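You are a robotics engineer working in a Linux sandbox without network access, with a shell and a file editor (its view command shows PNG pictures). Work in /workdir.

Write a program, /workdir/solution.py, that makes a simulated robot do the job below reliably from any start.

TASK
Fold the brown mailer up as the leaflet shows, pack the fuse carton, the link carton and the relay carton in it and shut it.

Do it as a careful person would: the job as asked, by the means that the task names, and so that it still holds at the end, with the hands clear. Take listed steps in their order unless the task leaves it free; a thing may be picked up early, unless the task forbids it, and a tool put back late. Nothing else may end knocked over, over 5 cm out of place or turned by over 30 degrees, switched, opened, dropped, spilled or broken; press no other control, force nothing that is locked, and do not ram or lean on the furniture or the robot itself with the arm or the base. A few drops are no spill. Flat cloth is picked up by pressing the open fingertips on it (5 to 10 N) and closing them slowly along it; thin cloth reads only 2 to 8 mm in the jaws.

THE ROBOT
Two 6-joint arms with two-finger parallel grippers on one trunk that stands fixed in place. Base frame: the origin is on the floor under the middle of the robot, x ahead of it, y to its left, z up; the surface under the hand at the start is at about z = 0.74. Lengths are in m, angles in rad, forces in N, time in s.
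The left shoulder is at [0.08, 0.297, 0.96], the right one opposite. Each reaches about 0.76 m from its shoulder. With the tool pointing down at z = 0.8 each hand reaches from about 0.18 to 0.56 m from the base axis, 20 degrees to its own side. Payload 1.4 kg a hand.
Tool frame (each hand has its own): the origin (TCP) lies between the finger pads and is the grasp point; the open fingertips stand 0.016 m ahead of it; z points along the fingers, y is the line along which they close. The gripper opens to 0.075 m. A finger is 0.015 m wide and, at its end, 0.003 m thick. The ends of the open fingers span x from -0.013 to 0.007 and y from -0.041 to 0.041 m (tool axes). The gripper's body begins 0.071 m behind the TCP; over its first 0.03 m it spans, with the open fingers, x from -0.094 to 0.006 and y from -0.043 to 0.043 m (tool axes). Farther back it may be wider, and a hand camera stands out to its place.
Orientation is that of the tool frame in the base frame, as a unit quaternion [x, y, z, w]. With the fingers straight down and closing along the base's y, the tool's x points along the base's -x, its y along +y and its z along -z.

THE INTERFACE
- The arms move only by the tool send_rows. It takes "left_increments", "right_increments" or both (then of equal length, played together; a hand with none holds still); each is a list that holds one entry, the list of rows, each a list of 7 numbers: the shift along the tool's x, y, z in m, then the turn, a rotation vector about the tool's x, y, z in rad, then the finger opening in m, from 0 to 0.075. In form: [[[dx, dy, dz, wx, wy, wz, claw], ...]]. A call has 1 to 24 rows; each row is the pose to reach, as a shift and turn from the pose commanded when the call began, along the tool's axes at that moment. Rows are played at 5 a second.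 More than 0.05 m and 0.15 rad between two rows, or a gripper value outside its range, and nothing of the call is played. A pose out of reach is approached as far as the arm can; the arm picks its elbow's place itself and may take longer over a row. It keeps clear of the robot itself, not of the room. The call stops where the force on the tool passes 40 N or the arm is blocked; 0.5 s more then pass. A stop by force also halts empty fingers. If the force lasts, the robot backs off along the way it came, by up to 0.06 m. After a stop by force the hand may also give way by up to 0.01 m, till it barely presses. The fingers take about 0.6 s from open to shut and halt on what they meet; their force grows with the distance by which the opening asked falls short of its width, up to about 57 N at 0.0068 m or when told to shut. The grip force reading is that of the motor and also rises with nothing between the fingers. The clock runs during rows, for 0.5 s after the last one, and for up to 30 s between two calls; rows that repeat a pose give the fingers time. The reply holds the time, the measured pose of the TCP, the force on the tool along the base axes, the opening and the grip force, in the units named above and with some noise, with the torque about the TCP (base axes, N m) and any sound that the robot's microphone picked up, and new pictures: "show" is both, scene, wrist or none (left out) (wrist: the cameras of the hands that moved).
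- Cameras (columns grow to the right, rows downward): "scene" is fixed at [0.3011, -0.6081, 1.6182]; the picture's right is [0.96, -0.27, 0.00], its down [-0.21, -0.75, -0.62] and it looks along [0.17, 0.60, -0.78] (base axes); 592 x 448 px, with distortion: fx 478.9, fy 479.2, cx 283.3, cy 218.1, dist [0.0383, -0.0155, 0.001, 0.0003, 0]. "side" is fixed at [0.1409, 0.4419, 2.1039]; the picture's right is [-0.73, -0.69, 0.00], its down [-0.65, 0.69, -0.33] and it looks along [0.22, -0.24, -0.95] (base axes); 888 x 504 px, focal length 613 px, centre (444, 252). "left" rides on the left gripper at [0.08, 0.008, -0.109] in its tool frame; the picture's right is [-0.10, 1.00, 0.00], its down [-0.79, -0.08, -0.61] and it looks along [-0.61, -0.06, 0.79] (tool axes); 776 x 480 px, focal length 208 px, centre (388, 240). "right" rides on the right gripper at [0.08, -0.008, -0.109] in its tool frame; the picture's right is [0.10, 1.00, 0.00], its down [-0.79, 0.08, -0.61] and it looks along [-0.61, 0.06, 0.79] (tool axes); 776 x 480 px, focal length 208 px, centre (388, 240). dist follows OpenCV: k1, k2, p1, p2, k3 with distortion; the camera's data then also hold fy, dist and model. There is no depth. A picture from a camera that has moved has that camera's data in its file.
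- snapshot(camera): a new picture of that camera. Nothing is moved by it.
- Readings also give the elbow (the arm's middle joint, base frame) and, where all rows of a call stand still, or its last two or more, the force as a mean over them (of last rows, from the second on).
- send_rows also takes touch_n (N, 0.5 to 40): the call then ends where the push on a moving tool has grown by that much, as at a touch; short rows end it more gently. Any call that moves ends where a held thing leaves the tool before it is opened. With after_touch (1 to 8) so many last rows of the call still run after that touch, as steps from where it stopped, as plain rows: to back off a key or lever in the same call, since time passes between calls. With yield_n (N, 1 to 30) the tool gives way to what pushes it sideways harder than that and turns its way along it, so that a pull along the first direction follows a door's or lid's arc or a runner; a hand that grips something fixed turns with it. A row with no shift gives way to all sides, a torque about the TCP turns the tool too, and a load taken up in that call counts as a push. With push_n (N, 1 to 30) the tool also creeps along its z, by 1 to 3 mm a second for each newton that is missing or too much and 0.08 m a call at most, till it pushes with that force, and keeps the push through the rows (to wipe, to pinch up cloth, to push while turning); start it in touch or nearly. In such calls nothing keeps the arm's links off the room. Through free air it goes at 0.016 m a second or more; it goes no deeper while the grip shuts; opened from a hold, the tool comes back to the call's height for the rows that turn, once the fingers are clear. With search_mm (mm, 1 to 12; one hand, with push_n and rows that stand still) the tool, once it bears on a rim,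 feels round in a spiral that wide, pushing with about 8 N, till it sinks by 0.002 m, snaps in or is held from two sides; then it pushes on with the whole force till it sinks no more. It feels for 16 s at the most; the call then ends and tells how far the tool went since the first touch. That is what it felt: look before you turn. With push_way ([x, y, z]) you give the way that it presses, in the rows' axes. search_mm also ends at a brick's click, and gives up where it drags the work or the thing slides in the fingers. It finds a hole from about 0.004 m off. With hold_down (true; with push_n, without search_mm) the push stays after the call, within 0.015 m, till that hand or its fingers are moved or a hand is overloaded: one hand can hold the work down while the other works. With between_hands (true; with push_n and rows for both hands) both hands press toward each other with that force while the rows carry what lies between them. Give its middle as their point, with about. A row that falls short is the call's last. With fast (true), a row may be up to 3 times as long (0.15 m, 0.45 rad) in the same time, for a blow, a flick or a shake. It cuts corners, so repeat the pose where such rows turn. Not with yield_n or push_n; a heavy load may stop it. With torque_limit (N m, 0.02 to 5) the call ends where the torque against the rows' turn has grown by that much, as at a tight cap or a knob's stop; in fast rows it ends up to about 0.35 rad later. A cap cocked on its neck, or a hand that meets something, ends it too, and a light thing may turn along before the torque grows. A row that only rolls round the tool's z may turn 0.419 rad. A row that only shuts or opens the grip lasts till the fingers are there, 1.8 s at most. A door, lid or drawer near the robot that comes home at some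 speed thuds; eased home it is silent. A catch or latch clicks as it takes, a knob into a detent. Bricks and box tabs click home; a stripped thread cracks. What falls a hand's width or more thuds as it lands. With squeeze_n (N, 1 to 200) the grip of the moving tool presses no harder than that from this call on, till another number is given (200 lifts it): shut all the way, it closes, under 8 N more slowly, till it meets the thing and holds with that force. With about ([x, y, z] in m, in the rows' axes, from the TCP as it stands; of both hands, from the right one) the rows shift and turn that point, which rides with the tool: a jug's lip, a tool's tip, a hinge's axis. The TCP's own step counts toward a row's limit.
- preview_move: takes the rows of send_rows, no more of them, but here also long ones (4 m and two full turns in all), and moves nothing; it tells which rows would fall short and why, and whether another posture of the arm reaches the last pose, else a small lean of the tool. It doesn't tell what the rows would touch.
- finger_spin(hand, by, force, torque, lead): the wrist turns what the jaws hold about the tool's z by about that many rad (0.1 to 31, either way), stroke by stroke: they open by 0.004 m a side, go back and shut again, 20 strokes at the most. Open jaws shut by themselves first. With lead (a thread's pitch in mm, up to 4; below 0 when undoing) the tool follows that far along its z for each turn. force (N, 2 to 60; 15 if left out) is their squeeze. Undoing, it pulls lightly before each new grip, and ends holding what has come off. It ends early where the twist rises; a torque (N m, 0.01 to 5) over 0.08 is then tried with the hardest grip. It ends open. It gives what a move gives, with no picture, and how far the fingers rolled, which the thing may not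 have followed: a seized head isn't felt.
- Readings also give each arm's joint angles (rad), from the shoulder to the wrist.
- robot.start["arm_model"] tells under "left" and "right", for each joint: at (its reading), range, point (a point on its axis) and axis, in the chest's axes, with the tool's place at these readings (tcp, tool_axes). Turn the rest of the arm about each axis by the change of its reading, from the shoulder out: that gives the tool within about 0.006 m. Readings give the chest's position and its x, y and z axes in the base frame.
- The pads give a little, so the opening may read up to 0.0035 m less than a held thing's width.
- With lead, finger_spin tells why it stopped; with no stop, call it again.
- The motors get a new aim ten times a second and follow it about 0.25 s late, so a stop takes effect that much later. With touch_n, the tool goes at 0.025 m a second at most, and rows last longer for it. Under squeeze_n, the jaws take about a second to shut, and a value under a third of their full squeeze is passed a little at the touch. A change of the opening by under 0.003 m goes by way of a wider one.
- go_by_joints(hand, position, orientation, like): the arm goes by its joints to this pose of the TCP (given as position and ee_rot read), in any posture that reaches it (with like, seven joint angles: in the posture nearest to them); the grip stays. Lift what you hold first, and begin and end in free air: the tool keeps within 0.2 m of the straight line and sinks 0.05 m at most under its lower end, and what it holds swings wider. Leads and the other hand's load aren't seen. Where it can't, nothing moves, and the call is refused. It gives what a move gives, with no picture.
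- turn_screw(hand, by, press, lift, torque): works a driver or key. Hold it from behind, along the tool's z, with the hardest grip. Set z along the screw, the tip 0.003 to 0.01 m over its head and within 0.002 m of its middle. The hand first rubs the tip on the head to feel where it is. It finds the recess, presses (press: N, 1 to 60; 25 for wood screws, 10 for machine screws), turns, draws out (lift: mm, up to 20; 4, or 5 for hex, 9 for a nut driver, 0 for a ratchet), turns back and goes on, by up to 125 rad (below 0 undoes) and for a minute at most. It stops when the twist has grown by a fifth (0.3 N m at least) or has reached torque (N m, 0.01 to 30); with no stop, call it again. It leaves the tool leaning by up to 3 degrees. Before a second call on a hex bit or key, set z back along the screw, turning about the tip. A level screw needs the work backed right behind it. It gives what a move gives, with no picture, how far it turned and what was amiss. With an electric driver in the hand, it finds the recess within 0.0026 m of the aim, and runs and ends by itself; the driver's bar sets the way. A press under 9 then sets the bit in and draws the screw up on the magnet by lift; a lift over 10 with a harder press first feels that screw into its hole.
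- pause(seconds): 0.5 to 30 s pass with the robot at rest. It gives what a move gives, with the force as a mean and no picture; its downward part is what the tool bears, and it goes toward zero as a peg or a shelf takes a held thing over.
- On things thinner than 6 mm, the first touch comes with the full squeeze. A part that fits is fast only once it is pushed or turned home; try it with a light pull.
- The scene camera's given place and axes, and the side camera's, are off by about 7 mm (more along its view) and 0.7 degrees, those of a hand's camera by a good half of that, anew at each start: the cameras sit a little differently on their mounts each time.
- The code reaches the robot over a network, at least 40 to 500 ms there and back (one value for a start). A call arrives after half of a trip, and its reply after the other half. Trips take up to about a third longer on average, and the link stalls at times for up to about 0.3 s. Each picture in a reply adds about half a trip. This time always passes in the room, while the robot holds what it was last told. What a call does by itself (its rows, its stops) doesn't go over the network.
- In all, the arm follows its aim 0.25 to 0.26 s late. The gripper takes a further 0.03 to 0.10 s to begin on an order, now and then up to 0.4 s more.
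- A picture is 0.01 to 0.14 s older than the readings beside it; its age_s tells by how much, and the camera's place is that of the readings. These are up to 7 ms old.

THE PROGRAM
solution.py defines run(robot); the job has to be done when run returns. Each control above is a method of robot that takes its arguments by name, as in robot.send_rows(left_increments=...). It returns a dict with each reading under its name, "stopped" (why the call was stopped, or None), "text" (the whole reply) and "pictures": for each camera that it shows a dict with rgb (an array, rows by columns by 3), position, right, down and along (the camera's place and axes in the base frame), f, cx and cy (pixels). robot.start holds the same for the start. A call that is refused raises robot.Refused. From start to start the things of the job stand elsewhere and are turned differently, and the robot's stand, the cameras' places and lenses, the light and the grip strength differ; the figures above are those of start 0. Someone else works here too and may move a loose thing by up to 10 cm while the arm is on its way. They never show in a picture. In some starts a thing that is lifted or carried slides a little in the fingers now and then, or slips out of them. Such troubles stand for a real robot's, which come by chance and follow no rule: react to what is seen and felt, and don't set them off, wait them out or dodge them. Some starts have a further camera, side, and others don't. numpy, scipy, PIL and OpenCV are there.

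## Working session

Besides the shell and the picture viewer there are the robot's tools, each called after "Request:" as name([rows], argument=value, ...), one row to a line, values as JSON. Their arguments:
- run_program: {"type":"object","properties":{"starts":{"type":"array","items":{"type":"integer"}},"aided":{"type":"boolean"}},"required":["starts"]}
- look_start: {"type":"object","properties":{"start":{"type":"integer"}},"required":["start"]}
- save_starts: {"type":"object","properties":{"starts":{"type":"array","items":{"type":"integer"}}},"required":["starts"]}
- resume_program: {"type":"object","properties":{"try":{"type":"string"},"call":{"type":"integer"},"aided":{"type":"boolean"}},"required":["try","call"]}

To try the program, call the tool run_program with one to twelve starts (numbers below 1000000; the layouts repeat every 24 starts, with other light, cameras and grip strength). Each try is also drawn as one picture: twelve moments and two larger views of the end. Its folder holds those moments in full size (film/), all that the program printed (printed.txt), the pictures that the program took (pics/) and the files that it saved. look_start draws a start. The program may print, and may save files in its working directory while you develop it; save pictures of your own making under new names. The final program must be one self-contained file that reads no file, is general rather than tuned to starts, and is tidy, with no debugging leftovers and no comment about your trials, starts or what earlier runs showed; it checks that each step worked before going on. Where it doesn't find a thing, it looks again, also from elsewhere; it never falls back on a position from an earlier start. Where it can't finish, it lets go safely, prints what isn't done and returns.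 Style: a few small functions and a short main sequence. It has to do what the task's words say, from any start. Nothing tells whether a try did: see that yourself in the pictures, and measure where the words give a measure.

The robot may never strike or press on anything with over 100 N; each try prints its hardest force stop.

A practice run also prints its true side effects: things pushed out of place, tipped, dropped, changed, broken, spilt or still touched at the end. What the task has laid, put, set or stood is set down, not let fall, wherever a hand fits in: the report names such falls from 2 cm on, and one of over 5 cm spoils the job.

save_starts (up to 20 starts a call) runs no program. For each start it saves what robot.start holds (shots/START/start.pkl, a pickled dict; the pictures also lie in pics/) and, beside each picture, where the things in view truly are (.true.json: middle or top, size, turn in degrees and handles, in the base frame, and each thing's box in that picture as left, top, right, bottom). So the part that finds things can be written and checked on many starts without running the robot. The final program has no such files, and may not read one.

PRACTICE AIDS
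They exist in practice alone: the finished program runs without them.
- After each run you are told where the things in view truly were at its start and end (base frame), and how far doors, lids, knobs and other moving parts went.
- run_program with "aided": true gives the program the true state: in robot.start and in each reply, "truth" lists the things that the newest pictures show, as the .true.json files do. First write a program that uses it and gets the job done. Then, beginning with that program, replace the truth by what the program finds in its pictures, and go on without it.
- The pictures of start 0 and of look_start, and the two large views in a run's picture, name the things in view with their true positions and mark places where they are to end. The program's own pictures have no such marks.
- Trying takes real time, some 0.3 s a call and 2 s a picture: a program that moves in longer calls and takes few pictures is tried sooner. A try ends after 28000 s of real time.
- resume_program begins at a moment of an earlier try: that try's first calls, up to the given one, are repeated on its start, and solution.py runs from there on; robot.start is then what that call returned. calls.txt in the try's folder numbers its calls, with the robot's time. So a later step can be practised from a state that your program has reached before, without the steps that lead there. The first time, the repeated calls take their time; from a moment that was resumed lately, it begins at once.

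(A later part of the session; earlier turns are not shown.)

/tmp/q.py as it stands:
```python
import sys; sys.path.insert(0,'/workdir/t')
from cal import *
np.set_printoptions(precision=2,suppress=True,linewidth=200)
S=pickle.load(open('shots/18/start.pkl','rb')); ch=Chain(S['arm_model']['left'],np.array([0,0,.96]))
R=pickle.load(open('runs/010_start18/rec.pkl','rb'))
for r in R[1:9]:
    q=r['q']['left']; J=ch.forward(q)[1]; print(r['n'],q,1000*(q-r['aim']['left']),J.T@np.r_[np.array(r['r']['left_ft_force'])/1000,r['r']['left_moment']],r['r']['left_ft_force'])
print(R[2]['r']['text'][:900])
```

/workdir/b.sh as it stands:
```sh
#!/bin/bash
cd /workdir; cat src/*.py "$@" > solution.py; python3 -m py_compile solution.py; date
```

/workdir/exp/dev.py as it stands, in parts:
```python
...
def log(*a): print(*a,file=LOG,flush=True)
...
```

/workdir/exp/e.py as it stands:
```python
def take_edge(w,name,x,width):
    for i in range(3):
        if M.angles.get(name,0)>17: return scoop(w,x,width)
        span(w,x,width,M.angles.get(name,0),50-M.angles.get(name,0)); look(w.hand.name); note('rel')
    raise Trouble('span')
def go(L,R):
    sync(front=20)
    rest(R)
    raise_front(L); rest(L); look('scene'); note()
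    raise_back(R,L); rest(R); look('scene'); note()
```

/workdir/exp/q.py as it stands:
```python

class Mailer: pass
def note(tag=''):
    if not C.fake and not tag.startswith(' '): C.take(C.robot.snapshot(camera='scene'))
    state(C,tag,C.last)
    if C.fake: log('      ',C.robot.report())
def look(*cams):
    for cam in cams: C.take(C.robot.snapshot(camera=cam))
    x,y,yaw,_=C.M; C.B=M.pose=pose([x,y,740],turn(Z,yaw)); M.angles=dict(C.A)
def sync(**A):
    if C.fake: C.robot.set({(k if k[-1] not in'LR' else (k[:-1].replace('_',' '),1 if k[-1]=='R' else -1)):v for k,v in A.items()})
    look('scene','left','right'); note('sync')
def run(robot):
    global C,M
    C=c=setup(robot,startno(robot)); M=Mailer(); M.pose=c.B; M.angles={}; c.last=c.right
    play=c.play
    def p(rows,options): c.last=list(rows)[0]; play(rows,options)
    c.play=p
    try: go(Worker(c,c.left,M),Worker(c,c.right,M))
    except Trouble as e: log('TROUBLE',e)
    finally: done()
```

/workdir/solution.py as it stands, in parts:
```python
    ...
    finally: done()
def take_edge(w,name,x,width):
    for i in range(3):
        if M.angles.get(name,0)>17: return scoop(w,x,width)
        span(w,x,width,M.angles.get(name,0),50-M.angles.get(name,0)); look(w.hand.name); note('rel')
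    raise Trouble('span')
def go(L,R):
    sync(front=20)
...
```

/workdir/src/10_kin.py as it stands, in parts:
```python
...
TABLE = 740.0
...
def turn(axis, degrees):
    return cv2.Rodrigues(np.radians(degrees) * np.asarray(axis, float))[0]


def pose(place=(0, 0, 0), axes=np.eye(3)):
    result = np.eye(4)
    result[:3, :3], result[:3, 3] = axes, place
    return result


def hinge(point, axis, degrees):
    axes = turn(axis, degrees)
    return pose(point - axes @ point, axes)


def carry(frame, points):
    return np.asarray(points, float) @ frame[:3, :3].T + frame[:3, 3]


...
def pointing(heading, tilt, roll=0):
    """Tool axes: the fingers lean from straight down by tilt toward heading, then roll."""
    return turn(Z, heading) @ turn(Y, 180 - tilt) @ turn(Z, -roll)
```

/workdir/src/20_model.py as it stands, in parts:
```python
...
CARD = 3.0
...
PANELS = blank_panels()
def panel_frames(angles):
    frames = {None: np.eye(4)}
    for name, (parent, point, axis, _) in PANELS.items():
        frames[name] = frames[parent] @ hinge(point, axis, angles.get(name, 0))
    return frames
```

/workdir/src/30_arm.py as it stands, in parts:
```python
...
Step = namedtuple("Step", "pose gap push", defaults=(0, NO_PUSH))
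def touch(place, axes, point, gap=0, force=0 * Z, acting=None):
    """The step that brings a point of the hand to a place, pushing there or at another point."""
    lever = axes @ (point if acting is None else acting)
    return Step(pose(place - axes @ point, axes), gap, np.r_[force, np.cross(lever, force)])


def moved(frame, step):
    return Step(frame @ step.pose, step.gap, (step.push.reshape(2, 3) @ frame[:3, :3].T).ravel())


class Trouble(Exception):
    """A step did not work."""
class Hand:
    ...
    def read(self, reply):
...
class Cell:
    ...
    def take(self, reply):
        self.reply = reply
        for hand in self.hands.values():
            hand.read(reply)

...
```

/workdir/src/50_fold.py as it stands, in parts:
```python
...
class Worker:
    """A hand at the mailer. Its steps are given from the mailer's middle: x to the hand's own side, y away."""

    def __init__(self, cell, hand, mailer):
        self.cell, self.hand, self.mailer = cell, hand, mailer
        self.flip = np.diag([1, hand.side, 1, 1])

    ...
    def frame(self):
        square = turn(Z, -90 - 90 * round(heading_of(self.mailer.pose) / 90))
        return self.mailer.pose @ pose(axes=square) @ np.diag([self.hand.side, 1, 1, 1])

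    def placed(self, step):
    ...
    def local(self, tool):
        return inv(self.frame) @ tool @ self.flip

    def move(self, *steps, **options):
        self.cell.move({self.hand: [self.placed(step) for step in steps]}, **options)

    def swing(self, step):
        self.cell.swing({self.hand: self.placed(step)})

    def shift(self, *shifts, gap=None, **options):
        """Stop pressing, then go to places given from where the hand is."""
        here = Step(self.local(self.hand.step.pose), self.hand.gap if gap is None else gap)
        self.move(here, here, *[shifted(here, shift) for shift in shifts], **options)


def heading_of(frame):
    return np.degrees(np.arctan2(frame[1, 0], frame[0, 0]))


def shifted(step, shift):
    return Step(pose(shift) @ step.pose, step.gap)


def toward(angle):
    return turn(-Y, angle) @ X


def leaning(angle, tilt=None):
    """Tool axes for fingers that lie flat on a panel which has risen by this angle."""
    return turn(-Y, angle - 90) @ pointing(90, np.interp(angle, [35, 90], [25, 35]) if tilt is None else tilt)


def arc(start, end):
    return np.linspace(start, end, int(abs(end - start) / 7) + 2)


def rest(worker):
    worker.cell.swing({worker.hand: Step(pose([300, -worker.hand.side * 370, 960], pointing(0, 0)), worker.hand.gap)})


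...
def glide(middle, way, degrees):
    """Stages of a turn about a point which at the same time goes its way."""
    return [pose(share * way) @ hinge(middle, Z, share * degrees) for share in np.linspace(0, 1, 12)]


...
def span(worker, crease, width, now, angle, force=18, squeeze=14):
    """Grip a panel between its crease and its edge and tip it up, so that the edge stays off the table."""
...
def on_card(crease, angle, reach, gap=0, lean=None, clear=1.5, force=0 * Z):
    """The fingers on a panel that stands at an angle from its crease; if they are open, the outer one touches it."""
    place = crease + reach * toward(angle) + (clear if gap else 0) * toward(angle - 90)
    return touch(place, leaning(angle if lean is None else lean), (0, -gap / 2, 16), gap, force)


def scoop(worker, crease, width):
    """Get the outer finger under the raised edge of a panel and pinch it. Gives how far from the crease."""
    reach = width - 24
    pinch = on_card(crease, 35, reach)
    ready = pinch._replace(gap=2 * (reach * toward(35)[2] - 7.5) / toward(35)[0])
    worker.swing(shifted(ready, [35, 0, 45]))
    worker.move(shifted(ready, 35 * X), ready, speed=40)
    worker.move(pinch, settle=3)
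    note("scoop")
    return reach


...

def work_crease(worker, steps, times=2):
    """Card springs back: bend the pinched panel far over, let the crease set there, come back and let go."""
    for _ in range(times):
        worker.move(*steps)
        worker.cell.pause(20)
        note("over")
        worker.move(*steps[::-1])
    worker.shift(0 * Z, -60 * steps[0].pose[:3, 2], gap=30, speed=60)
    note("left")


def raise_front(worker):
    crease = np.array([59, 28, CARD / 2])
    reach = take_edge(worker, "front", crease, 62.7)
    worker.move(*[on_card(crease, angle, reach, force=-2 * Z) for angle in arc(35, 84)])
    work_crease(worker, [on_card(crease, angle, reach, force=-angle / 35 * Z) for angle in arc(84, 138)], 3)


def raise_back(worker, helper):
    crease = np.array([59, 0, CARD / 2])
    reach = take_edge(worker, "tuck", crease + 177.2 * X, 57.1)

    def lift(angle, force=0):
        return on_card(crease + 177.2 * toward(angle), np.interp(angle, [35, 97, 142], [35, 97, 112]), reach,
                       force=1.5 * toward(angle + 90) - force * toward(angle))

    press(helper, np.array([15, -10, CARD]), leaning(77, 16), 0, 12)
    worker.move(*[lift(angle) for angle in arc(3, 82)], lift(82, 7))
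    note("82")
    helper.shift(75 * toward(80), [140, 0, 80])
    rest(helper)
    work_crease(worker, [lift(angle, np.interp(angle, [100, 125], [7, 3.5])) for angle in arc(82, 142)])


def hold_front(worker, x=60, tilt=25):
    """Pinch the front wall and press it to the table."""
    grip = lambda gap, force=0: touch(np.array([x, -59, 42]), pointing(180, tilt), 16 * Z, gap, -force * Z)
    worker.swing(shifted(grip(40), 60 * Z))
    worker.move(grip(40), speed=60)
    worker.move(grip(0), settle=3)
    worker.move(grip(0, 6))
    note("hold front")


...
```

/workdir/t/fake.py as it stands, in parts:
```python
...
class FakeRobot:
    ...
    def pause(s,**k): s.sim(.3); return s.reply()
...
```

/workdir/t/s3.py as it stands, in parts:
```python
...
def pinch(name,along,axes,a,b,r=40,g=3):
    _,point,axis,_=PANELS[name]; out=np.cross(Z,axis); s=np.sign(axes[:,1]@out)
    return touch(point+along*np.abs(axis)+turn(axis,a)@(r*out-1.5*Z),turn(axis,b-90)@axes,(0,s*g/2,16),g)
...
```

```bash
cd /workdir; python3 - <<'E'
s=open('src/50_fold.py').read()
s=s.replace('''    worker.shift(0 * Z, -60 * steps[0].pose[:3, 2], gap=30, speed=60)
    note("left")
''','''

def let_go(worker, gap=26, back=60):
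    worker.shift(0 * Z, -back * worker.local(worker.hand.at)[:3, 2], gap=gap, speed=60)
    note("left")


def tow(worker, goal):
    """Slide the mailer to a pose by the wall that the hand pinches."""
    mailer, hand = worker.mailer, worker.hand
    stages = glide(mailer.pose[:3, 3], (goal - mailer.pose)[:3, 3], heading_of(goal @ inv(mailer.pose)))
    worker.cell.move({hand: [moved(stage, hand.step) for stage in stages]})
    mailer.pose = goal
''')
s=s.replace('''arc(84, 138)], 3)
''','''arc(84, 138)], 3)
    tow(worker, pose([395, 30 * worker.hand.side, TABLE], turn(Z, 90 - 90 * worker.hand.side)))
    let_go(worker)
''')
s=s.replace('''for angle in arc(82, 142)])
''','''for angle in arc(82, 142)])
    let_go(worker)
''')
s=s.replace('''        return on_card(crease + 177.2 * toward(angle), np.interp(angle, [35, 97, 142], [35, 97, 112]), reach,
                       force=1.5 * toward(angle + 90) - force * toward(angle))''','''        lean, tilt = [np.interp(angle, [35, 97, 142], values) for values in ([35, 97, 116], [25, 37, 44])]
        return touch(crease + 177.2 * toward(angle) + reach * toward(lean), leaning(lean, tilt), 16 * Z,
                     force=1.5 * toward(angle + 90) - force * toward(angle))''')
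open('src/50_fold.py','w').write(s)
E
./b.sh exp/dev.py exp/q.py exp/e.py; time python3 t/fake.py 18 391 32 -177; tail -n +11 /tmp/fake/log.txt; grep -n -E '^12[0-3] ' runs/046_start18/calls.txt
```

```text
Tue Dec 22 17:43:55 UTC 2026
dry run ok
19 left l err[-0.2  0.2 -0. ] F[-1  0  0] g26.0 (386, -22, -179, 0) front=79.6
       Lf/front:70N
21  l err[-0.1 -0.1 -0.2] F[0 1 0] g26.0  
       
27 span 50.0 inside 4 g -4.0 r err[ 0.8 -0.2  1.3] F[ 3 -1 23] g53.1 (386, -21, -179, 0) tuck=52.5
       Rf/tuck:22N Rf/lid:26N Rf/table:22N
31 rel r err[-0.2  0.  -0.1] F[ 0 -1 -1] g64.1  tuck=23.6
       Rf/tuck:20N Rf/lid:0 Rf/table:3
34 scoop r err[-0.1  0.1  0.2] F[0 0 0] g3.1 (387, -21, -179, 0) tuck=34.8
       Rf/tuck:66N Rf/table:5
39 82 r err[-0.3  0.9  0.2] F[0 2 7] g3.1 (387, -22, -179, 0) back=79.4 lid=4.0 tuck=-1.2
       Rf/tuck:79N Lf/floor:16N Lf/table:3
43 over r err[-0.4  0.4  0.6] F[-1 -3  4] g3.1 (385, -18, -179, 0) back=137.1 lid=5.6 tuck=-26.6
       Rf/tuck:84N Lf/floor:12N Lf/table:3 RF/tuck:5
46 over r err[ 4.2  1.  -2.3] F[ 1 -2  4] g3.1 (382, -19, -178, 0) 
       Rf/tuck:86N RF/tuck:5
48 left r err[-0.2 -0.1 -0.1] F[-1  1  0] g26.0 (379, -19, -179, 0) back=77.7 lid=-0.2 tuck=-2.2
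       Rf/tuck:60N RF/tuck:5
50  r err[-0.1  0.1  0. ] F[ 0 -1  0] g26.0  
       
120:120 193.5 s snapshot
121:121 193.9 s snapshot
122:122 196.7 s send_rows
123:123 199.7 s send_rows
real	0m14.860s
user	0m14.965s
sys	0m0.068s
```

Request:
resume_program(try="046_start18", call=121, aided=true)

```text
start 18: the program ran to its end; ended at 410 s after 65 calls; force stops 0; side effects: none; picture: runs/047_start18/film.png
truly, at the start (base frame, m): brown mailer middle [0.409, -0.043, 0.741], turned -93.0 degrees; fuse carton middle [0.433, 0.261, 0.754], turned -68.0 degrees; brown mailer inside top [0.413, -0.043, 0.743], turned -93.0 degrees; link carton middle [0.328, -0.363, 0.752], turned -79.0 degrees; relay carton middle [0.325, 0.262, 0.755], turned -172.0 degrees; brown mailer right front ear middle [0.313, -0.165, 0.741], turned to -0.0 degrees (shut 90.0, open 0.0); brown mailer front wall middle [0.319, -0.038, 0.741], turned to 0.0 degrees (shut 90.0, open 0.0); brown mailer right outer wall middle [0.402, -0.178, 0.741], turned to -0.0 degrees (shut 90.0, open 0.0); brown mailer right wall top middle [0.4, -0.213, 0.741], turned to 0.0 degrees (shut 90.0, open 0.0); brown mailer right inner wall middle [0.398, -0.247, 0.741], turned to 0.0 degrees (shut 90.0, open 0.0); brown mailer right back ear middle [0.491, -0.174, 0.741], turned to 0.0 degrees (shut 90.0, open 0.0); brown mailer back wall middle [0.499, -0.048, 0.741], turned to -0.0 degrees (shut 90.0, open 0.0); brown mailer left front ear middle [0.326, 0.087, 0.741], turned to -0.0 degrees (shut 90.0, open 0.0); brown mailer left outer wall middle [0.416, 0.092, 0.741], turned to -0.0 degrees (shut 90.0, open 0.0); brown mailer left wall top middle [0.418, 0.126, 0.741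], turned to 0.0 degrees (shut 90.0, open 0.0); brown mailer left back ear middle [0.504, 0.078, 0.741], turned to 0.0 degrees (shut 90.0, open 0.0)
truly, at the end (base frame, m): brown mailer middle [0.405, -0.04, 0.741], turned -178.0 degrees; fuse carton middle [0.448, 0.274, 0.754], turned -43.0 degrees; brown mailer inside top [0.405, -0.044, 0.743], turned -178.0 degrees; link carton middle [0.328, -0.363, 0.752], turned -79.0 degrees; relay carton middle [0.325, 0.262, 0.755], turned -172.0 degrees; brown mailer tuck flap middle [0.408, -0.137, 0.944], turned to -3.6 degrees (shut 90.0, open 0.0); brown mailer right lid wing middle [0.292, -0.124, 0.861], turned to 0.3 degrees (shut 90.0, open 0.0); brown mailer lid middle [0.407, -0.121, 0.86], turned to 0.8 degrees (shut 90.0, open 0.0); brown mailer right back ear middle [0.281, -0.109, 0.771], turned to -1.2 degrees (shut 90.0, open 0.0); brown mailer back wall middle [0.407, -0.105, 0.773], turned to 79.3 degrees (shut 90.0, open 0.0); brown mailer left lid wing middle [0.523, -0.117, 0.861], turned to 0.7 degrees (shut 90.0, open 0.0); brown mailer right outer wall middle [0.27, -0.044, 0.742], turned to 0.1 degrees (shut 90.0, open 0.0); brown mailer right front ear middle [0.277, 0.02, 0.771], turned to -1.0 degrees (shut 90.0, open 0.0); brown mailer right wall top middle [0.235, -0.045, 0.742], turned to 0.1 degrees (shut 90.0, open 0.0); brown mailer left back ear middle [0.533, -0.102, 0.771], turned to -0.5 degrees (shut 90.0, open 0.0); brown mailer right inner wall middle [0.201, -0.046, 0.742], turned to -0.2 degrees (shut 90.0, open 0.0)
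truly, parts that move: brown mailer right front ear turns from 90 (shut) to 0 (open) degrees: -0 at the start, -4.6 to 0.1 on the way, -1 at the end; brown mailer front wall turns from 90 (shut) to 0 (open) degrees: 0 at the start, 0 to 137.9 on the way, 81.3 at the end; brown mailer right outer wall turns from 90 (shut) to 0 (open) degrees: -0 at the start, -0 to 0.8 on the way, 0.1 at the end; brown mailer right wall top turns from 90 (shut) to 0 (open) degrees: 0 at the start, 0 to 0.5 on the way, 0.1 at the end; brown mailer right inner wall turns from 90 (shut) to 0 (open) degrees: 0 at the start, -0.2 to 0 on the way, -0.2 at the end; brown mailer right back ear turns from 90 (shut) to 0 (open) degrees: 0 at the start, -4.1 to 0.5 on the way, -1.2 at the end; brown mailer back wall turns from 90 (shut) to 0 (open) degrees: -0 at the start, -0.1 to 137.3 on the way, 79.3 at the end; brown mailer left front ear turns from 90 (shut) to 0 (open) degrees: -0 at the start, -4.6 to 0.1 on the way, -0.9 at the end
```

```bash
cd /workdir; cat $(ls -d runs/* | tail -1)/log.txt
```

```text
4 sync r err[0. 0. 0.] F[ 1 -1  0] g0.0 (391, 32, -177.0, 0) front=19.8
9 scoop l err[1.9 0.3 0.5] F[ 1 -1  1] g2.6 (391, 28, -177.0, 0) front=34.0
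13 over l err[-1.6  2.3  2.9] F[1 2 7] g2.5 (394, 31, -177.0, 0) front=137.4 front earL=-3.9 front earR=-3.9
17 over l err[-3.3  1.   2.8] F[-3  2  7] g2.5 (397, 34, -177.0, 0) 
21 over l err[-3.9  2.5  3.2] F[-1  1  5] g2.5 (398, 33, -176.0, 0) 
25 left l err[-1.   0.1  0.7] F[-2  2 -1] g26.4 (407, -24, -179.0, 0) front=82.1 front earL=-1.1 front earR=-1.1
28  l err[-0.2  1.9  2. ] F[ 1  0 -1] g26.4  
35 span 49.7 inside 5 g -5.6 r err[ 1.9  0.7 -2.4] F[ 3  2 17] g51.5 (407, -25, -179.0, 0) tuck=52.3
40 rel r err[-0.   1.  -2.5] F[-1  0 -2] g64.5  tuck=23.4
44 scoop r err[ 0.8 -0.1 -0.4] F[-1  1 -1] g2.1 (407, -24, -179.0, 0) tuck=33.8
50 82 r err[ 4.2  5.6 -3.4] F[ 1  3 11] g2.1 (407, -25, -179.0, 0) back=73.2 tuck=0.3 lid=9.6
55 over r err[ 5.9  7.4 -2.2] F[0 1 4] g1.9 (407, -35, -177.0, 1) back=137.3 back earR=-4.1 tuck=-28.4
59 over r err[ 5.8  6.6 -1.7] F[1 1 3] g1.9 (406, -34, -177.0, 0) 
62 left r err[ 0.2  2.6 -1.8] F[ 0  0 -1] g26.1 (405, -40, -178.0, 0) back=79.3 back earR=-1.2 tuck=-3.6 lid=0.8
65  r err[-0.7  0.9 -1. ] F[-1  0  1] g26.1  
```

```bash
cd /workdir
python3 - <<'E'
s=open('src/50_fold.py').read()
s=s.replace('''    def __init__(self, cell, hand, mailer):
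        self.cell, self.hand, self.mailer = cell, hand, mailer
''','''    def __init__(self, cell, hand, mailer, heading=-90):
        self.cell, self.hand, self.mailer = cell, hand, mailer
        self.square = pose(axes=turn(Z, -90 - heading)) @ np.diag([hand.side, 1, 1, 1])
''')
s=s.replace('''        square = turn(Z, -90 - 90 * round(heading_of(self.mailer.pose) / 90))
        return self.mailer.pose @ pose(axes=square) @ np.diag([self.hand.side, 1, 1, 1])
''','''        return self.mailer.pose @ self.square
''')
a=s.index('def hold_front(')
s=s[:a]+'''def front_grip(gap=0, force=0):
    return touch(np.array([25, -59, 40]), pointing(180, 33), 16 * Z, gap, -force * Z)


def hold_front(worker):
    """Pinch the front wall and press it to the table."""
    ready = moved(hinge(-59 * Y, X, 90 - worker.mailer.angles["front"]), front_grip(30))
    worker.swing(shifted(ready, 60 * Z))
    worker.move(ready, speed=60)
    worker.move(ready._replace(gap=0), settle=3)
    worker.move(front_grip(0, 8))
    note("hold front")


def fold_ear(worker, name, axes):
    _, crease, axis, _ = PANELS[name + " ear", 1]
    wall = panel_frames(worker.mailer.angles)[name]

    def lead(angle, clear=6):
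        return touch(carry(wall @ hinge(crease, axis, angle), [138, 86 if name == "back" else -86, -clear]), axes, 16 * Z)

    worker.swing(shifted(lead(0, 22), [70, 0, 60]))
    worker.move(shifted(lead(0, 22), 40 * X), lead(0, 22))
    note(" at ear")
    worker.move(*[lead(angle) for angle in arc(0, 152)], speed=50)
    worker.cell.pause(20)
    note("152")
    worker.move(*[lead(angle) for angle in arc(152, 70)], speed=50)
    worker.shift([70, -10, 40])
    note("rel")


def roll_side(worker, holder):
    crease, rim = np.array([103.4, 0, CARD / 2]), np.array([100, -5, 64.5])

    def under(angle):
        place = crease + np.interp(angle, [0, 90], [115, 105]) * toward(angle) + 5 * toward(angle - 90)
        return touch(place + np.interp(angle, [30, 80], [-42, -15]) * Y, leaning(30), 16 * Z)

    def astride(angle, reach=38):
        """The inner finger on the inner wall as it points at an angle, the outer one behind the outer wall."""
        inner = rim + reach * toward(angle) + 4.5 * toward(angle - 90)
        lean = max(30, angle / 2 - 45)
        gap = np.clip((rim[0] + 4.5 - inner[0]) / toward(lean)[2], 0, 75)
        return touch(inner, leaning(lean), (0, gap / 2, 16), gap)

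    worker.swing(shifted(under(6), [45, 0, 40]))
    holder.move(front_grip(), shifted(front_grip(), 24 * Z))
    note("lifted")
    worker.move(shifted(under(6), 45 * X), under(6), speed=50)
    holder.move(front_grip(), front_grip(0, 14), speed=50)
    note("down")
    for part in (arc(6, 30), arc(30, 60), arc(60, 90)):
        worker.move(*[under(angle) for angle in part], speed=50)
        note(f"under {part[-1]}")
    for start in range(90, 270, 30):
        worker.move(*[astride(angle) for angle in arc(start, start + 30)], speed=50)
        note(f"astride {start + 30}")
    worker.move(astride(270)._replace(gap=0), settle=3)
    note("squeezed")
    let_go(worker)
'''
open('src/50_fold.py','w').write(s)
E
cp exp/e.py exp/e_walls.py
cat > exp/e.py <<'E'
def ears(w):
    fold_ear(w,'back',pointing(134,38,-120)); fold_ear(w,'front',pointing(190,35,0))
def go(L,R):
    sync(front=81,back=79,tuck=-4); M.angles.setdefault('front',81)
    hold_front(R); R.move(front_grip(0,1)); tow(R,pose([420,0,740],turn(Z,-90))); R.move(front_grip(0,8)); look('scene','right'); note('towed')
    ears(L); let_go(R); rest(R); look('scene'); hold_front(L); look('scene','left'); ears(R); look('scene')
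    roll_side(R,L)
E
./b.sh exp/dev.py exp/q.py exp/e.py; time python3 t/fake.py 18 405 -40 -178; cat /tmp/fake/log.txt
```

```text
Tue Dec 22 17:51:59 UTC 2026
dry run ok
3 sync r err[0. 0. 0.] F[0 0 0] g75.0 (405, -40, -178, 0) front=81.0 back=79.0 tuck=-4.0
       
7 hold front r err[ -4.  -23.9  29.4] F[ 21 -13  46] g33.6 (411, -42, -178, 0) front=77.8 back=158.4 lid=-7.8 tuck=-64.5 back earR=-4.9 back earL=-4.9
       Rf/lid:118N Rf/tuck:47N RF/tuck:8N Rbody/tuck:18N Rf/front:3
12 towed r err[-7.4 36.  11. ] F[ 5  3 16] g14.4 (508, -32, -106, 0) front=44.2 lid=10.0 tuck=-78.0 back earR=-3.3 back earL=-3.3
       Rf/lid:100N Rf/tuck:59N RF/tuck:32N Rf/front:3 Rbody/tuck:6
14  at ear l err[ 0.2 -0.3 -0.1] F[0 1 0] g-4.0 (507, -20, -98, 0) front=38.3 back=157.4 lid=13.5
       Rf/lid:51N Rf/tuck:31N RF/tuck:22N Rf/front:3
16 152 l err[-12.9  17.6  13.7] F[-9 -2 10] g-3.8 (498, -8, -92, 0) front=33.1 lid=17.1 back earR=-1.5 back earL=-1.5
       Rf/lid:49N Rf/tuck:74N RF/tuck:18N Lf/table:47N Lf/outerL:7N Lf/back_earL:2 Lf/floor:3 Rf/front:3 Lf/back:4
18 rel l err[-0.1  0.2 -0.2] F[0 0 0] g-4.0 (497, -7, -91, 0) 
       Rf/lid:13N RF/tuck:10N Rf/tuck:66N Lf/table:18N Lf/back:2 Lf/floor:2 Lf/outerL:2 Rf/front:3 Lbody/back_earL:4 Lbody/table:5 Lf/back_earL:6 LF/table:7
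21  at ear l err[-20.5   3.9   3.1] F[-10   0  11] g-4.0 (496, -7, -91, 0) tuck=-78.9
       Lf/innerL:14N Rf/lid:12N Lf/outerL:26N RF/tuck:9N Rf/tuck:65N Lf/rimL:12N Lf/table:3 Rf/front:3 Lf/wingL:3 Lf/back_earL:5
23 152 l err[-0.2 -0.1 -0.1] F[0 0 0] g-4.0  
       Rf/lid:12N Lf/wingL:9N RF/tuck:9N Rf/tuck:65N Lf/outerL:3N Lf/lid:3 Rf/front:3 Lf/table:3
25 rel l err[ 0.2  0.2 -0.1] F[ 0 -1  0] g-4.0 (495, -7, -91, 0) 
       Rf/lid:12N RF/tuck:9N Rf/tuck:65N Rf/front:3 Lf/lid:3
26 left r err[-4.7  1.8  2.3] F[-2  0  0] g26.2 (479, -19, -86, 17) front=76.4 back=129.9 lid=24.5 tuck=-56.7 back earR=0.1 back earL=0.1
       Rf/tuck:14N RF/tuck:7N Rf/lid:12N Rf/front:3
TROUBLE the left hand cannot reach [ 376. -213.  852.] [-0.2 -0.5 -0.8]
real	0m17.505s
user	0m17.228s
sys	0m0.151s
```

```bash
cd /workdir; python3 - <<'E'
s=open('exp/q.py').read()
s=s.replace('''    look('scene','left','right'); note('sync')''','''    else:
        for h in C.hands.values():
            r=C.robot.start
            try: C.take(C.robot.go_by_joints(hand=h.name,position=r[h.name+'_position'],orientation=r[h.name+'_ee_rot']))
            except C.robot.Refused as e: log('refused',e)
            if h.gap<12: h.gap=0
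    look('scene','left','right'); note(' sync')''')
s=s.replace("def sync(**A):\n","def sync(**A):\n    if C.fake: C.swing({h:Step(pose([300,-h.side*370,960],pointing(0,0)),26) for h in C.hands.values()})\n")
open('exp/q.py','w').write(s)
E
cat > exp/e.py <<'E'
def ears(w):
    fold_ear(w,'back',pointing(134,38,-120)); fold_ear(w,'front',pointing(190,35,0))
def go(L,R):
    sync(front=81,back=79,tuck=-4); C.A.setdefault('front',81)
    if not C.fake:
        tow(R,pose([420,0,740],turn(Z,-90))); let_go(R); rest(R); look('scene','right'); note('towed')
    hold_front(R); look('scene','right')
    ears(L); let_go(R); rest(R); look('scene'); hold_front(L); look('scene','left'); ears(R); look('scene')
    roll_side(R,L)
E
./b.sh exp/dev.py exp/q.py exp/e.py; time python3 t/fake.py 18 420 0 -90; cat /tmp/fake/log.txt
```

```text
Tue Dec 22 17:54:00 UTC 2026
dry run ok
4  sync l err[-0.2 -0.3  0.1] F[-1  0  0] g26.0 (420, 0, -90, 0) front=81.0 back=79.0 tuck=-4.0
       
8 hold front r err[ 0.  -0.5 -0.1] F[ 0 -1  8] g3.2 (419, 0, -90, 0) front=90.1 back=76.1
       Rf/front:57N
12  at ear l err[-10.5   7.2  -1.1] F[-6  1  2] g-4.1 (419, -2, -91, 0) back=74.0 back earL=-3.9
       Lf/back_earL:6N Rf/front:60N
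14 152 l err[-2.4  1.2 -0.6] F[-2  0  1] g-4.0  back=76.8 back earL=143.9
       Lf/back_earL:6N Rf/front:61N
16 rel l err[ 0.   0.2 -0.2] F[ 1  0 -1] g-4.0 (419, -2, -90, 0) back earL=83.5
       Lf/back_earL:2N Rf/front:60N
19  at ear l err[-0.1 -0.1  0.2] F[-1  0  0] g-4.0 (421, -3, -90, 0) 
       Rf/front:60N
21 152 l err[-2.5  3.9 -0.2] F[-2  1  1] g-4.1  front earL=151.0
       Lf/front_earL:3N Rf/front:60N
23 rel l err[ 0.2  0.1 -0.2] F[1 0 0] g-4.0 (420, -3, -90, 0) front earL=88.0
       Lf/front_earL:2N Rf/front:60N
24 left r err[-0.1  0.1 -0.2] F[-1  0  0] g26.0  front=81.0
       Rf/front:1N
30 hold front l err[-0.  -0.8 -0.3] F[1 0 8] g3.1 (419, -3, -90, 0) front=90.4
       Lf/front:66N
34  at ear r err[ 7.4  5.6 -0.3] F[5 0 2] g-4.1 (418, 0, -89, 0) 
       Rf/back_earR:6N Lf/front:63N
36 152 r err[ 2.2  1.  -0.6] F[2 0 1] g-4.0 (421, 0, -89, 0) back earR=142.0
       Rf/back_earR:4N Lf/front:64N
38 rel r err[-0.1  0.2 -0.2] F[-1  0 -1] g-4.0 (420, 0, -90, 0) back earR=82.8
       Rf/back_earR:2N Lf/front:64N
41  at ear r err[ 0.1 -0.1  0.2] F[1 0 0] g-4.0 (417, 1, -90, 0) 
       Lf/front:64N
43 152 r err[0.8 5.7 0.5] F[1 2 0] g-4.1 (415, 3, -90, 0) front earR=141.1
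       Rf/front_earR:3N Lf/front:64N
45 rel r err[-0.2  0.1 -0.2] F[-1  0  0] g-4.0 (413, 2, -90, 0) front=91.4 front earR=83.1
       Rf/front_earR:3N Lf/front:61N
48 lifted l err[-1.6  0.6 -0.9] F[ 0  0 -1] g3.2 (412, 1, -90, 13) front=76.6 back=73.4
       Lf/front:75N
50 down l err[-5.8 -2.3 -5.5] F[1 0 7] g3.2 (411, 7, -90, 0) front=90.3 back=76.4 outerR=5.6 rimR=3.4 innerR=3.1
       Rf/innerR:2N Lf/front:71N Rf/table:4 Rbody/table:7
51 under 30.0 r err[ 0.9  0.4 -0.7] F[ 1  0 -1] g-4.0 (413, 8, -90, 0) outerR=27.4 rimR=2.1 innerR=1.9
       Rf/innerR:2N Lf/front:71N Rf/table:3 Rbody/table:7
52 under 60.0 r err[ 0.8 -0.4 -1.2] F[ 1  0 -1] g-4.0 (416, 9, -90, 0) front=89.0 front earR=84.2 outerR=54.2
       Rf/innerR:1N Lf/front:74N
53 under 90.0 r err[ 0.7  0.1 -0.4] F[2 0 1] g-4.0 (417, 11, -90, 0) front earR=88.6 back earR=87.0 outerR=82.9
       Rf/innerR:1N Lf/front:75N
54 astride 120 r err[ 1.2 -0.2  0.5] F[ 4 -1  2] g39.2 (417, 12, -90, 0) front earR=90.1 back earR=90.5 outerR=90.4 rimR=11.3 innerR=8.9
       Rf/innerR:4N Lf/front:61N Rf/outerR:8 Rf/rimR:8
55 astride 150 r err[-0.6 -0.1  2.3] F[ 2 -1  2] g70.4  back earR=92.2 rimR=47.6 innerR=3.6
       Rf/innerR:4N Lf/front:61N Rf/outerR:7 Rf/rimR:8
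56 astride 180 r err[-3.1 -0.2  4.3] F[ 2 -1  3] g60.2 (416, 13, -90, 0) back=79.4 back earR=98.1 rimR=75.2 innerR=6.6
       Rf/innerR:4N Lf/front:58N Rf/outerR:5 Rf/front_earR:8
57 astride 210 r err[-3.7  0.7  3.2] F[0 0 2] g45.9  back earR=88.7 outerR=87.1 rimR=71.4 innerR=53.5
       Rf/innerR:5N Lf/front:71N Rf/outerR:3 Rf/front_earR:7 LF/front:9
58 astride 240 r err[-7.5  1.9  4.2] F[-1 -1  2] g28.5 (415, 12, -90, 0) outerR=88.3 rimR=68.7 innerR=82.9
       Rf/innerR:3N Lf/front:62N Rf/outerR:0N Rf/front_earR:4 LF/front:8
59 astride 270 r err[-9.4  1.9  4.1] F[-4 -2  6] g10.7 (415, 11, -90, 0) back=81.0 back earR=90.0 outerR=89.7 rimR=70.8 innerR=107.7
       Rf/innerR:20N Rf/outerR:16N Lf/front:68N Rf/rimR:1 RF/innerR:1 RF/rimR:2 Rf/front_earR:3 RF/outerR:4 RF/front_earR:8 LF/front:8
60 squeezed r err[-7.7  2.   4.1] F[-6 -3  5] g9.3 (413, 11, -89, 1) front=90.1 back=82.0 rimR=69.5 innerR=110.7
       Rf/innerR:49N Lf/front:69N Rf/outerR:56N Rf/rimR:1 RF/innerR:1 RF/rimR:2 Rf/front_earR:3 RF/outerR:3 RF/front_earR:7 LF/front:8
61 left r err[0.4 0.7 0.2] F[0 1 0] g26.0 (406, 9, -90, 0) back=76.5 front earR=85.5 back earR=82.8 outerR=53.2 rimR=45.8 innerR=67.7
       Rf/innerR:36N Lf/front:71N Rf/outerR:44N Rf/rimR:0 RF/innerR:7 RF/outerR:7 LF/front:8 Rf/front_earR:8 RF/rimR:8
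real	0m22.237s
user	0m21.669s
sys	0m0.231s
```

```bash
cd /workdir; python3 - <<'E'
s=open('src/50_fold.py').read()
s=s.replace('''        return touch(carry(wall @ hinge(crease, axis, angle), [138, 86 if name == "back" else -86, -clear]), axes, 16 * Z)''','''        spot = np.interp(angle, [0, 60], [148, 139]), 89 if name == "back" else -89, -clear
        return touch(carry(wall @ hinge(crease, axis, angle), spot), axes, 16 * Z)''')
s=s.replace("lead(0, 22)","lead(0, 30)")
s=s.replace("under(6)","under(7)").replace("arc(6, 30)","arc(7, 30)")
s=s.replace("leaning(30), 16 * Z)","leaning(33), 16 * Z)")
s=s.replace('''    note("squeezed")
    let_go(worker)
''','''    note("squeezed")
''')
open('src/50_fold.py','w').write(s)
E
sed -i 's/    roll_side(R,L)/    roll_side(R,L); look("left","right"); let_go(R); look("left","right"); note(" end")/' exp/e.py
./b.sh exp/dev.py exp/q.py exp/e.py; time python3 t/fake.py 18 420 0 -90; grep -A1 -E 'at ear|152|TROU' /tmp/fake/log.txt; sed -n 178,184p runs/047_start18/calls.txt
```

```text
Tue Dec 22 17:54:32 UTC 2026
dry run ok
12  at ear l err[ 0.  -0.2  0.2] F[0 0 0] g-4.0 (420, 0, -90, 0) 
       Rf/front:60N Lf/back_earL:2
15 152 l err[-2.3  0.8 -0.7] F[-2  0  1] g-4.0 (419, 0, -90, 0) back earL=145.7
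       Lf/back_earL:2N Rf/front:60N
--
20  at ear l err[-0.1 -0.1  0.1] F[-1  0  0] g-4.0  
       Rf/front:60N
23 152 l err[-2.3  3.5 -0.1] F[-2  1  1] g-4.0 (420, -2, -90, 0) front earL=149.4
       Lf/front_earL:3N Rf/front:60N
--
36  at ear r err[ 0.1 -0.2  0.1] F[0 0 0] g-4.0 (418, -1, -90, 0) 
       Lf/front:62N Rf/back_earR:3
39 152 r err[ 2.1  0.9 -0.5] F[2 0 1] g-4.0 (419, 1, -89, 0) back earR=141.9
       Rf/back_earR:2N Lf/front:64N
--
44  at ear r err[ 0.1 -0.1  0.1] F[1 0 0] g-4.0 (416, 2, -90, 0) 
       Lf/front:63N
47 152 r err[0.4 5.7 0.7] F[1 2 0] g-4.1 (412, 4, -90, 0) front earR=138.9
       Rf/front_earR:3N Lf/front:63N
178 378.4 s send_rows
179 399.1 s pause
180 399.4 s snapshot
181 404.1 s send_rows
182 406.7 s send_rows
183 407.0 s snapshot
184 409.5 s send_rows
real	0m22.488s
user	0m22.168s
sys	0m0.098s
```

Request:
resume_program(try="047_start18", call=181, aided=true)

```text
start 18: the program ran to its end; ended at 408 s after 5 calls; force stops 0; side effects: mailer flap is still touched; picture: runs/048_start18/film.png
truly, at the start (base frame, m): brown mailer middle [0.409, -0.043, 0.741], turned -93.0 degrees; fuse carton middle [0.433, 0.261, 0.754], turned -68.0 degrees; brown mailer inside top [0.413, -0.043, 0.743], turned -93.0 degrees; link carton middle [0.328, -0.363, 0.752], turned -79.0 degrees; relay carton middle [0.325, 0.262, 0.755], turned -172.0 degrees; brown mailer right front ear middle [0.313, -0.165, 0.741], turned to -0.0 degrees (shut 90.0, open 0.0); brown mailer front wall middle [0.319, -0.038, 0.741], turned to 0.0 degrees (shut 90.0, open 0.0); brown mailer right outer wall middle [0.402, -0.178, 0.741], turned to -0.0 degrees (shut 90.0, open 0.0); brown mailer right wall top middle [0.4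, -0.213, 0.741], turned to 0.0 degrees (shut 90.0, open 0.0); brown mailer right inner wall middle [0.398, -0.247, 0.741], turned to 0.0 degrees (shut 90.0, open 0.0); brown mailer right back ear middle [0.491, -0.174, 0.741], turned to 0.0 degrees (shut 90.0, open 0.0); brown mailer back wall middle [0.499, -0.048, 0.741], turned to -0.0 degrees (shut 90.0, open 0.0); brown mailer left front ear middle [0.326, 0.087, 0.741], turned to -0.0 degrees (shut 90.0, open 0.0); brown mailer left outer wall middle [0.416, 0.092, 0.741], turned to -0.0 degrees (shut 90.0, open 0.0); brown mailer left wall top middle [0.418, 0.126, 0.741], turned to 0.0 degrees (shut 90.0, open 0.0); brown mailer left back ear middle [0.504, 0.078, 0.741], turned to 0.0 degrees (shut 90.0, open 0.0)
truly, at the end (base frame, m): brown mailer middle [0.408, -0.025, 0.749], turned -178.0 degrees; fuse carton middle [0.448, 0.274, 0.754], turned -43.0 degrees; brown mailer inside top [0.409, -0.029, 0.751], turned -178.0 degrees; link carton middle [0.328, -0.363, 0.752], turned -79.0 degrees; relay carton middle [0.325, 0.262, 0.755], turned -172.0 degrees; brown mailer tuck flap middle [0.424, -0.103, 0.953], turned to -5.6 degrees (shut 90.0, open 0.0); brown mailer lid middle [0.418, -0.094, 0.869], turned to 0.7 degrees (shut 90.0, open 0.0); brown mailer right lid wing middle [0.303, -0.098, 0.876], turned to 0.3 degrees (shut 90.0, open 0.0); brown mailer left lid wing middle [0.533, -0.089, 0.863], turned to 0.7 degrees (shut 90.0, open 0.0); brown mailer back wall middle [0.413, -0.086, 0.781], turned to 84.7 degrees (shut 90.0, open 0.0); brown mailer right back ear middle [0.287, -0.092, 0.787], turned to -1.3 degrees (shut 90.0, open 0.0); brown mailer left back ear middle [0.538, -0.082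, 0.771], turned to -0.7 degrees (shut 90.0, open 0.0); brown mailer front wall middle [0.408, 0.039, 0.78], turned to 81.2 degrees (shut 90.0, open 0.0); brown mailer right outer wall middle [0.274, -0.03, 0.757], turned to 0.2 degrees (shut 90.0, open 0.0); brown mailer right front ear middle [0.282, 0.035, 0.786], turned to -1.0 degrees (shut 90.0, open 0.0); brown mailer left outer wall middle [0.543, -0.02, 0.742], turned to 2.2 degrees (shut 90.0, open 0.0)
truly, parts that move: brown mailer right front ear turns from 90 (shut) to 0 (open) degrees: -0 at the start, -4.6 to 0.1 on the way, -1 at the end; brown mailer front wall turns from 90 (shut) to 0 (open) degrees: 0 at the start, 0 to 137.9 on the way, 81.2 at the end; brown mailer right outer wall turns from 90 (shut) to 0 (open) degrees: -0 at the start, -0.2 to 0.6 on the way, 0.2 at the end; brown mailer right wall top turns from 90 (shut) to 0 (open) degrees: 0 at the start, 0 to 0.5 on the way, 0.3 at the end; brown mailer right inner wall turns from 90 (shut) to 0 (open) degrees: 0 at the start, -0.1 to 0 on the way, -0.1 at the end; brown mailer right back ear turns from 90 (shut) to 0 (open) degrees: 0 at the start, -4 to 0.5 on the way, -1.3 at the end; brown mailer back wall turns from 90 (shut) to 0 (open) degrees: -0 at the start, -0.1 to 137.2 on the way, 84.7 at the end; brown mailer left front ear turns from 90 (shut) to 0 (open) degrees: -0 at the start, -4.6 to 0.1 on the way, -0.9 at the end
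```

```bash
cd /workdir; cat $(ls -d runs/* | tail -1)/log.txt
```

```text
5  sync r err[-2.   0.5  0.6] F[ 2  1 -1] g1.9 (408, -25, -178.0, 3) tuck=-5.6 back=84.7 back earR=-1.3 front=81.2 front earR=-1.0 outerL=2.2
TROUBLE the right hand cannot reach [498. -21. 970.] [-0.   0.6 -0.8]
```

```bash
cd /workdir; python3 - <<'E'
s=open('src/50_fold.py').read()
s=s.replace("def leaning(angle, tilt=None)","def leaning(angle, tilt=35)").replace("np.interp(angle, [35, 90], [25, 35]) if tilt is None else tilt","tilt")
s=s.replace('''    pinch = on_card(crease, 35, reach)
    ready = pinch._replace(gap=2 * (reach * toward(35)[2] - 7.5) / toward(35)[0])''','''    pinch = on_card(crease, 38, reach)
    ready = pinch._replace(gap=2 * (reach * toward(38)[2] - 8) / toward(38)[0])''')
s=s.replace("arc(35, 84)","arc(38, 84)")
s=s.replace('''        lean, tilt = [np.interp(angle, [35, 97, 142], values) for values in ([35, 97, 116], [25, 37, 44])]
        return touch(crease + 177.2 * toward(angle) + reach * toward(lean), leaning(lean, tilt), 16 * Z,
                     force=1.5 * toward(angle + 90) - force * toward(angle))''','''        return on_card(crease + 177.2 * toward(angle), np.interp(angle, [38, 97, 142], [38, 97, 108]), reach,
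                       force=1.5 * toward(angle + 90) - force * toward(angle))''')
a=s.index('def work_crease'); b=s.index('def let_go')
s=s[:a]+'''def work_crease(worker, steps):
    """Card springs back: bend the pinched panel far over, let the crease set there and come back."""
    worker.move(*steps)
    for _ in range(2):
        worker.cell.pause(30)
    note("over")
    worker.move(*steps[::-1])
    note("back")


'''+s[b:]
s=s.replace("arc(84, 138)], 3)","arc(84, 139)])")
s=s.replace("30 * worker.hand.side","45 * worker.hand.side")
s=s.replace("leaning(33), 16 * Z)","leaning(33, 25), 16 * Z)")
s=s.replace("leaning(lean), (0, gap / 2, 16), gap)","leaning(lean, 25), (0, gap / 2, 16), gap)")
open('src/50_fold.py','w').write(s)
s=open('exp/q.py').read()
s=s.replace("def run(robot):",'''def take_edge(w,name,x,width):
    for i in range(4):
        if M.angles.get(name,0)>17: return scoop(w,x,width)
        span(w,x,width,M.angles.get(name,0),50-M.angles.get(name,0)); look(w.hand.name); note(' rel')
    raise Trouble('span')
def run(robot):''')
open('exp/q.py','w').write(s)
E
cat > exp/e.py <<'E'
def ears(w):
    fold_ear(w,'back',pointing(134,38,-120)); fold_ear(w,'front',pointing(190,35,0))
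def go(L,R):
    sync(front=20); l,r=Worker(C,C.left,M,180),Worker(C,C.right,M,180)
    raise_front(l); rest(l); look('scene')
    raise_back(r,l); r.shift([-130,0,10]); look('scene','right')
    hold_front(R); R.move(front_grip(0,1)); tow(R,pose([420,0,740],turn(Z,-90))); R.move(front_grip(0,8)); look('scene','right'); note('towed')
    ears(L); let_go(R); rest(R); look('scene'); hold_front(L); look('scene','left'); ears(R); look('scene')
    roll_side(R,L); look("left","right"); let_go(R); look("left","right"); note(" end")
E
./b.sh exp/dev.py exp/q.py exp/e.py; time python3 t/fake.py 18 391 32 -177; head -40 /tmp/fake/log.txt; tail -8 /tmp/fake/log.txt
```

```text
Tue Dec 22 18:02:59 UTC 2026
dry run ok
4  sync l err[ 0.3 -0.2  0.1] F[ 0 -1  0] g26.0 (391, 32, -177, 0) front=20.0
       
7 scoop l err[-0.   1.1  1.8] F[1 0 1] g3.1 (392, 28, -177, 0) front=37.3 back earR=-1.2
       Lf/front:61N Lf/table:4
11 over l err[-0.6  5.6  2.8] F[1 5 8] g3.1  front=138.1 back earR=-0.1
       Lf/front:63N
12 back l err[-1.1  2.1  3.2] F[3 0 9] g3.1 (392, 29, -177, 0) front=83.6
       Lf/front:61N
14 left l err[-0.2  0.2 -0. ] F[-1  0  0] g26.0 (389, -35, -178, 0) front=79.9
       Lf/front:73N
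22 span 50.0 inside 4 g -4.0 r err[0.7 0.1 1.3] F[ 3 -1 22] g53.1  tuck=52.6
       Rf/tuck:21N Rf/lid:27N Rf/table:15N
26  rel r err[-0.2  0.  -0.1] F[ 0 -1  0] g64.1  tuck=23.7
       Rf/tuck:20N Rf/lid:5N Rf/table:3
29 scoop r err[ 0.2 -0.7  0.8] F[0 0 0] g3.1 (389, -33, -178, 0) tuck=37.5
       Rf/tuck:69N Rf/table:5
34 82 r err[-0.8  1.4 -0.2] F[-1  3  6] g3.1 (388, -34, -178, 0) back=78.5 lid=3.8 tuck=0.1
       Rf/tuck:76N Lf/floor:17N Lf/table:3
39 over r err[ 3.6  6.8 -1.6] F[1 0 2] g3.1 (381, 36, -178, 0) back=53.4 lid=96.0 tuck=-39.5
       Rf/tuck:65N Lf/floor:12N Lf/table:3
40 back r err[10.6 -2.2 -9.1] F[-1  0 -1] g2.9 (386, -23, -178, 4) back=41.3 lid=50.0 tuck=-12.7
       Rf/tuck:88N
41 left r err[-0.2 -0.  -0.1] F[-1  1  0] g26.0 (387, -24, -178, 0) back=39.4 lid=56.6 tuck=-9.7
       Rf/tuck:0N
48 hold front r err[ 0.7 -0.6 -0.3] F[ 0 -1  8] g3.1 (387, -23, -178, 0) front=89.9
       Rf/front:64N
53 towed r err[ 2.3 -0.7 -1.6] F[0 0 7] g3.1 (419, -2, -90, 0) 
       Rf/front:69N
55  at ear l err[-5.7  8.8  6.7] F[-7 -3  9] g-3.9 (419, -3, -90, 0) 
       Lf/table:39N Rf/front:64N Lf/back_earL:6
58 152 l err[-1.   2.8  1.7] F[-1  0  1] g-4.0 (423, -6, -91, 0) back earL=138.2
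       Lf/back_earL:3N Rf/front:66N Lf/table:0
60 rel l err[ 0.   0.2 -0.2] F[ 1  0 -1] g-4.0 (420, -6, -90, 0) back earL=80.3
       Lf/back_earL:2N Rf/front:63N
63  at ear l err[-0.1 -0.2  0.1] F[-1  0  0] g-4.0 (417, -6, -90, 0) 
       Rf/front:64N
66 152 l err[-2.8  3.3 -0.3] F[-2  1  1] g-4.0 (418, -8, -90, 0) front earL=145.4
       Lf/front_earL:3N Rf/front:62N
68 rel l err[ 0.2  0.1 -0.2] F[1 0 0] g-4.0 (419, -8, -90, 0) front earL=84.6
       Lf/front_earL:2N Rf/front:60N
106 astride 270 r err[-10.9   1.5   3.4] F[-5 -1  4] g10.9 (416, 9, -89, 0) rimR=95.3 innerR=83.3
       Rf/innerR:22N Lf/front:65N Rf/outerR:16N Rf/rimR:1 Rf/front_earR:3 RF/rimR:7 LF/front:8 RF/outerR:8
107 squeezed r err[-7.1  1.3  3.1] F[-5 -1  4] g9.6 (416, 6, -89, 1) back=29.2 rimR=99.3 innerR=81.3
       Rf/innerR:54N Lf/front:65N Rf/outerR:58N Rf/rimR:1 Rf/front_earR:3 RF/rimR:7 LF/front:8 RF/outerR:8 RF/innerR:9
110 left r err[ 0.2  0.4 -0.1] F[0 1 0] g26.0 (410, 6, -90, 0) front=90.8 back=39.5 lid=56.5 front earR=84.7 back earR=81.9 outerR=50.5 rimR=59.5 innerR=48.1
       Rf/innerR:42N Lf/front:78N Rf/outerR:47N Rf/rimR:1N Rf/front_earR:7 LF/front:8
112  end r err[ 0.2  0.4 -0.1] F[0 1 0] g26.0  
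       
real	0m37.084s
user	0m36.773s
sys	0m0.217s
```

```bash
cd /workdir; python3 - <<'E'
s=open('src/50_fold.py').read()
s=s.replace("np.interp(angle, [38, 97, 142], [38, 97, 108])","np.interp(angle, [48, 142], [38, 112])")
s=s.replace("arc(3, 82)], lift(82, 7))","arc(3, 104)], lift(104, 5))").replace('note("82")','note("104")')
s=s.replace("np.interp(angle, [100, 125], [7, 3.5])) for angle in arc(82, 142)])","np.interp(angle, [104, 125], [5, 3])) for angle in arc(104, 142)])\n    worker.move(*[lift(angle, 3) for angle in arc(104, 84)])")
s=s.replace('''    note("back")
''','''    note(" back")
''')
open('src/50_fold.py','w').write(s)
E
./b.sh exp/dev.py exp/q.py exp/e.py; time python3 t/fake.py 18 391 32 -177; sed -n 17,34p /tmp/fake/log.txt; tail -8 /tmp/fake/log.txt | cut -c1-150
```

```text
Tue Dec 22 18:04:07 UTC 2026
dry run ok
34 104 r err[-1.5  2.7  2.5] F[1 2 9] g3.1  back=99.4 lid=4.6 tuck=-21.3
       Rf/tuck:76N Lf/floor:22N Lm5/tuck:9N Lf/table:3
39 over r err[-0.9 -1.4  1. ] F[-1 -3  4] g3.1 (388, -33, -178, 0) back=138.2 lid=5.6 tuck=-32.1
       Lf/floor:12N Lm5/tuck:4N Rf/tuck:79N Lf/table:3 RF/Lm5:6
40  back r err[-1.  -1.2  0.4] F[-1 -1  5] g3.1  back=102.8 lid=1.8 tuck=-22.6
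       Rf/tuck:60N
42 left r err[-0.2 -0.1 -0.1] F[ 0 -1  0] g26.0 (388, -32, -178, 0) back=77.6 lid=-0.2 tuck=-4.9
       Rf/tuck:79N
49 hold front r err[ 0.3 -0.3 -0.3] F[ 0 -1  7] g3.1  front=90.0
       Rf/front:67N
54 towed r err[ 2.  -0.4 -1.4] F[0 0 7] g3.1 (420, -2, -90, 0) 
       Rf/front:74N
56  at ear l err[-0.  -0.2  0.1] F[0 0 0] g-4.0 (420, -3, -90, 0) 
       Rf/front:63N Lf/back_earL:3
59 152 l err[-1.2  0.3 -0.2] F[-1 -1  1] g-4.0 (424, -7, -91, 0) front=89.1 back earL=138.2
       Lf/back_earL:3N Rf/front:64N
61 rel l err[ 0.   0.2 -0.2] F[ 1  0 -1] g-4.0 (421, -6, -90, 0) back earL=81.2
       Lf/back_earL:2N Rf/front:63N
107 astride 270 r err[-10.3   1.7   4. ] F[-4 -2  5] g10.9 (416, 8, -90, 0) back=81.8 back earR=89.8 outerR=89.5 rimR=77.5 innerR=101.0
       Rf/innerR:21N Rf/outerR:15N Lf/front:63N Rf/rimR:1 Rf/front_earR:3 RF/rimR:6 Rf/back_earR:7 RF/innerR:8 LF/front:8 RF/outerR:9
108 squeezed r err[-8.9  1.8  3.9] F[-7 -2  5] g9.6 (415, 8, -89, 1) front=90.0 innerR=103.0
       Rf/innerR:47N Rf/outerR:55N Lf/front:61N Rf/rimR:1 Rf/front_earR:3 RF/rimR:6 Rf/back_earR:6 RF/innerR:7 LF/front:7 RF/outerR:9
111 left r err[0.3 0.5 0. ] F[0 1 0] g26.0 (409, 6, -90, 0) back=77.9 front earR=84.7 back earR=82.5 outerR=51.4 rimR=45.7 innerR=61.8
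       Rf/innerR:41N Rf/rimR:-0 Lf/front:75N Rf/outerR:48N LF/front:7 Rf/front_earR:8 RF/innerR:8 RF/rimR:9
113  end r err[0.3 0.6 0. ] F[0 1 0] g26.0  
       
real	0m36.389s
user	0m36.401s
sys	0m0.102s
```

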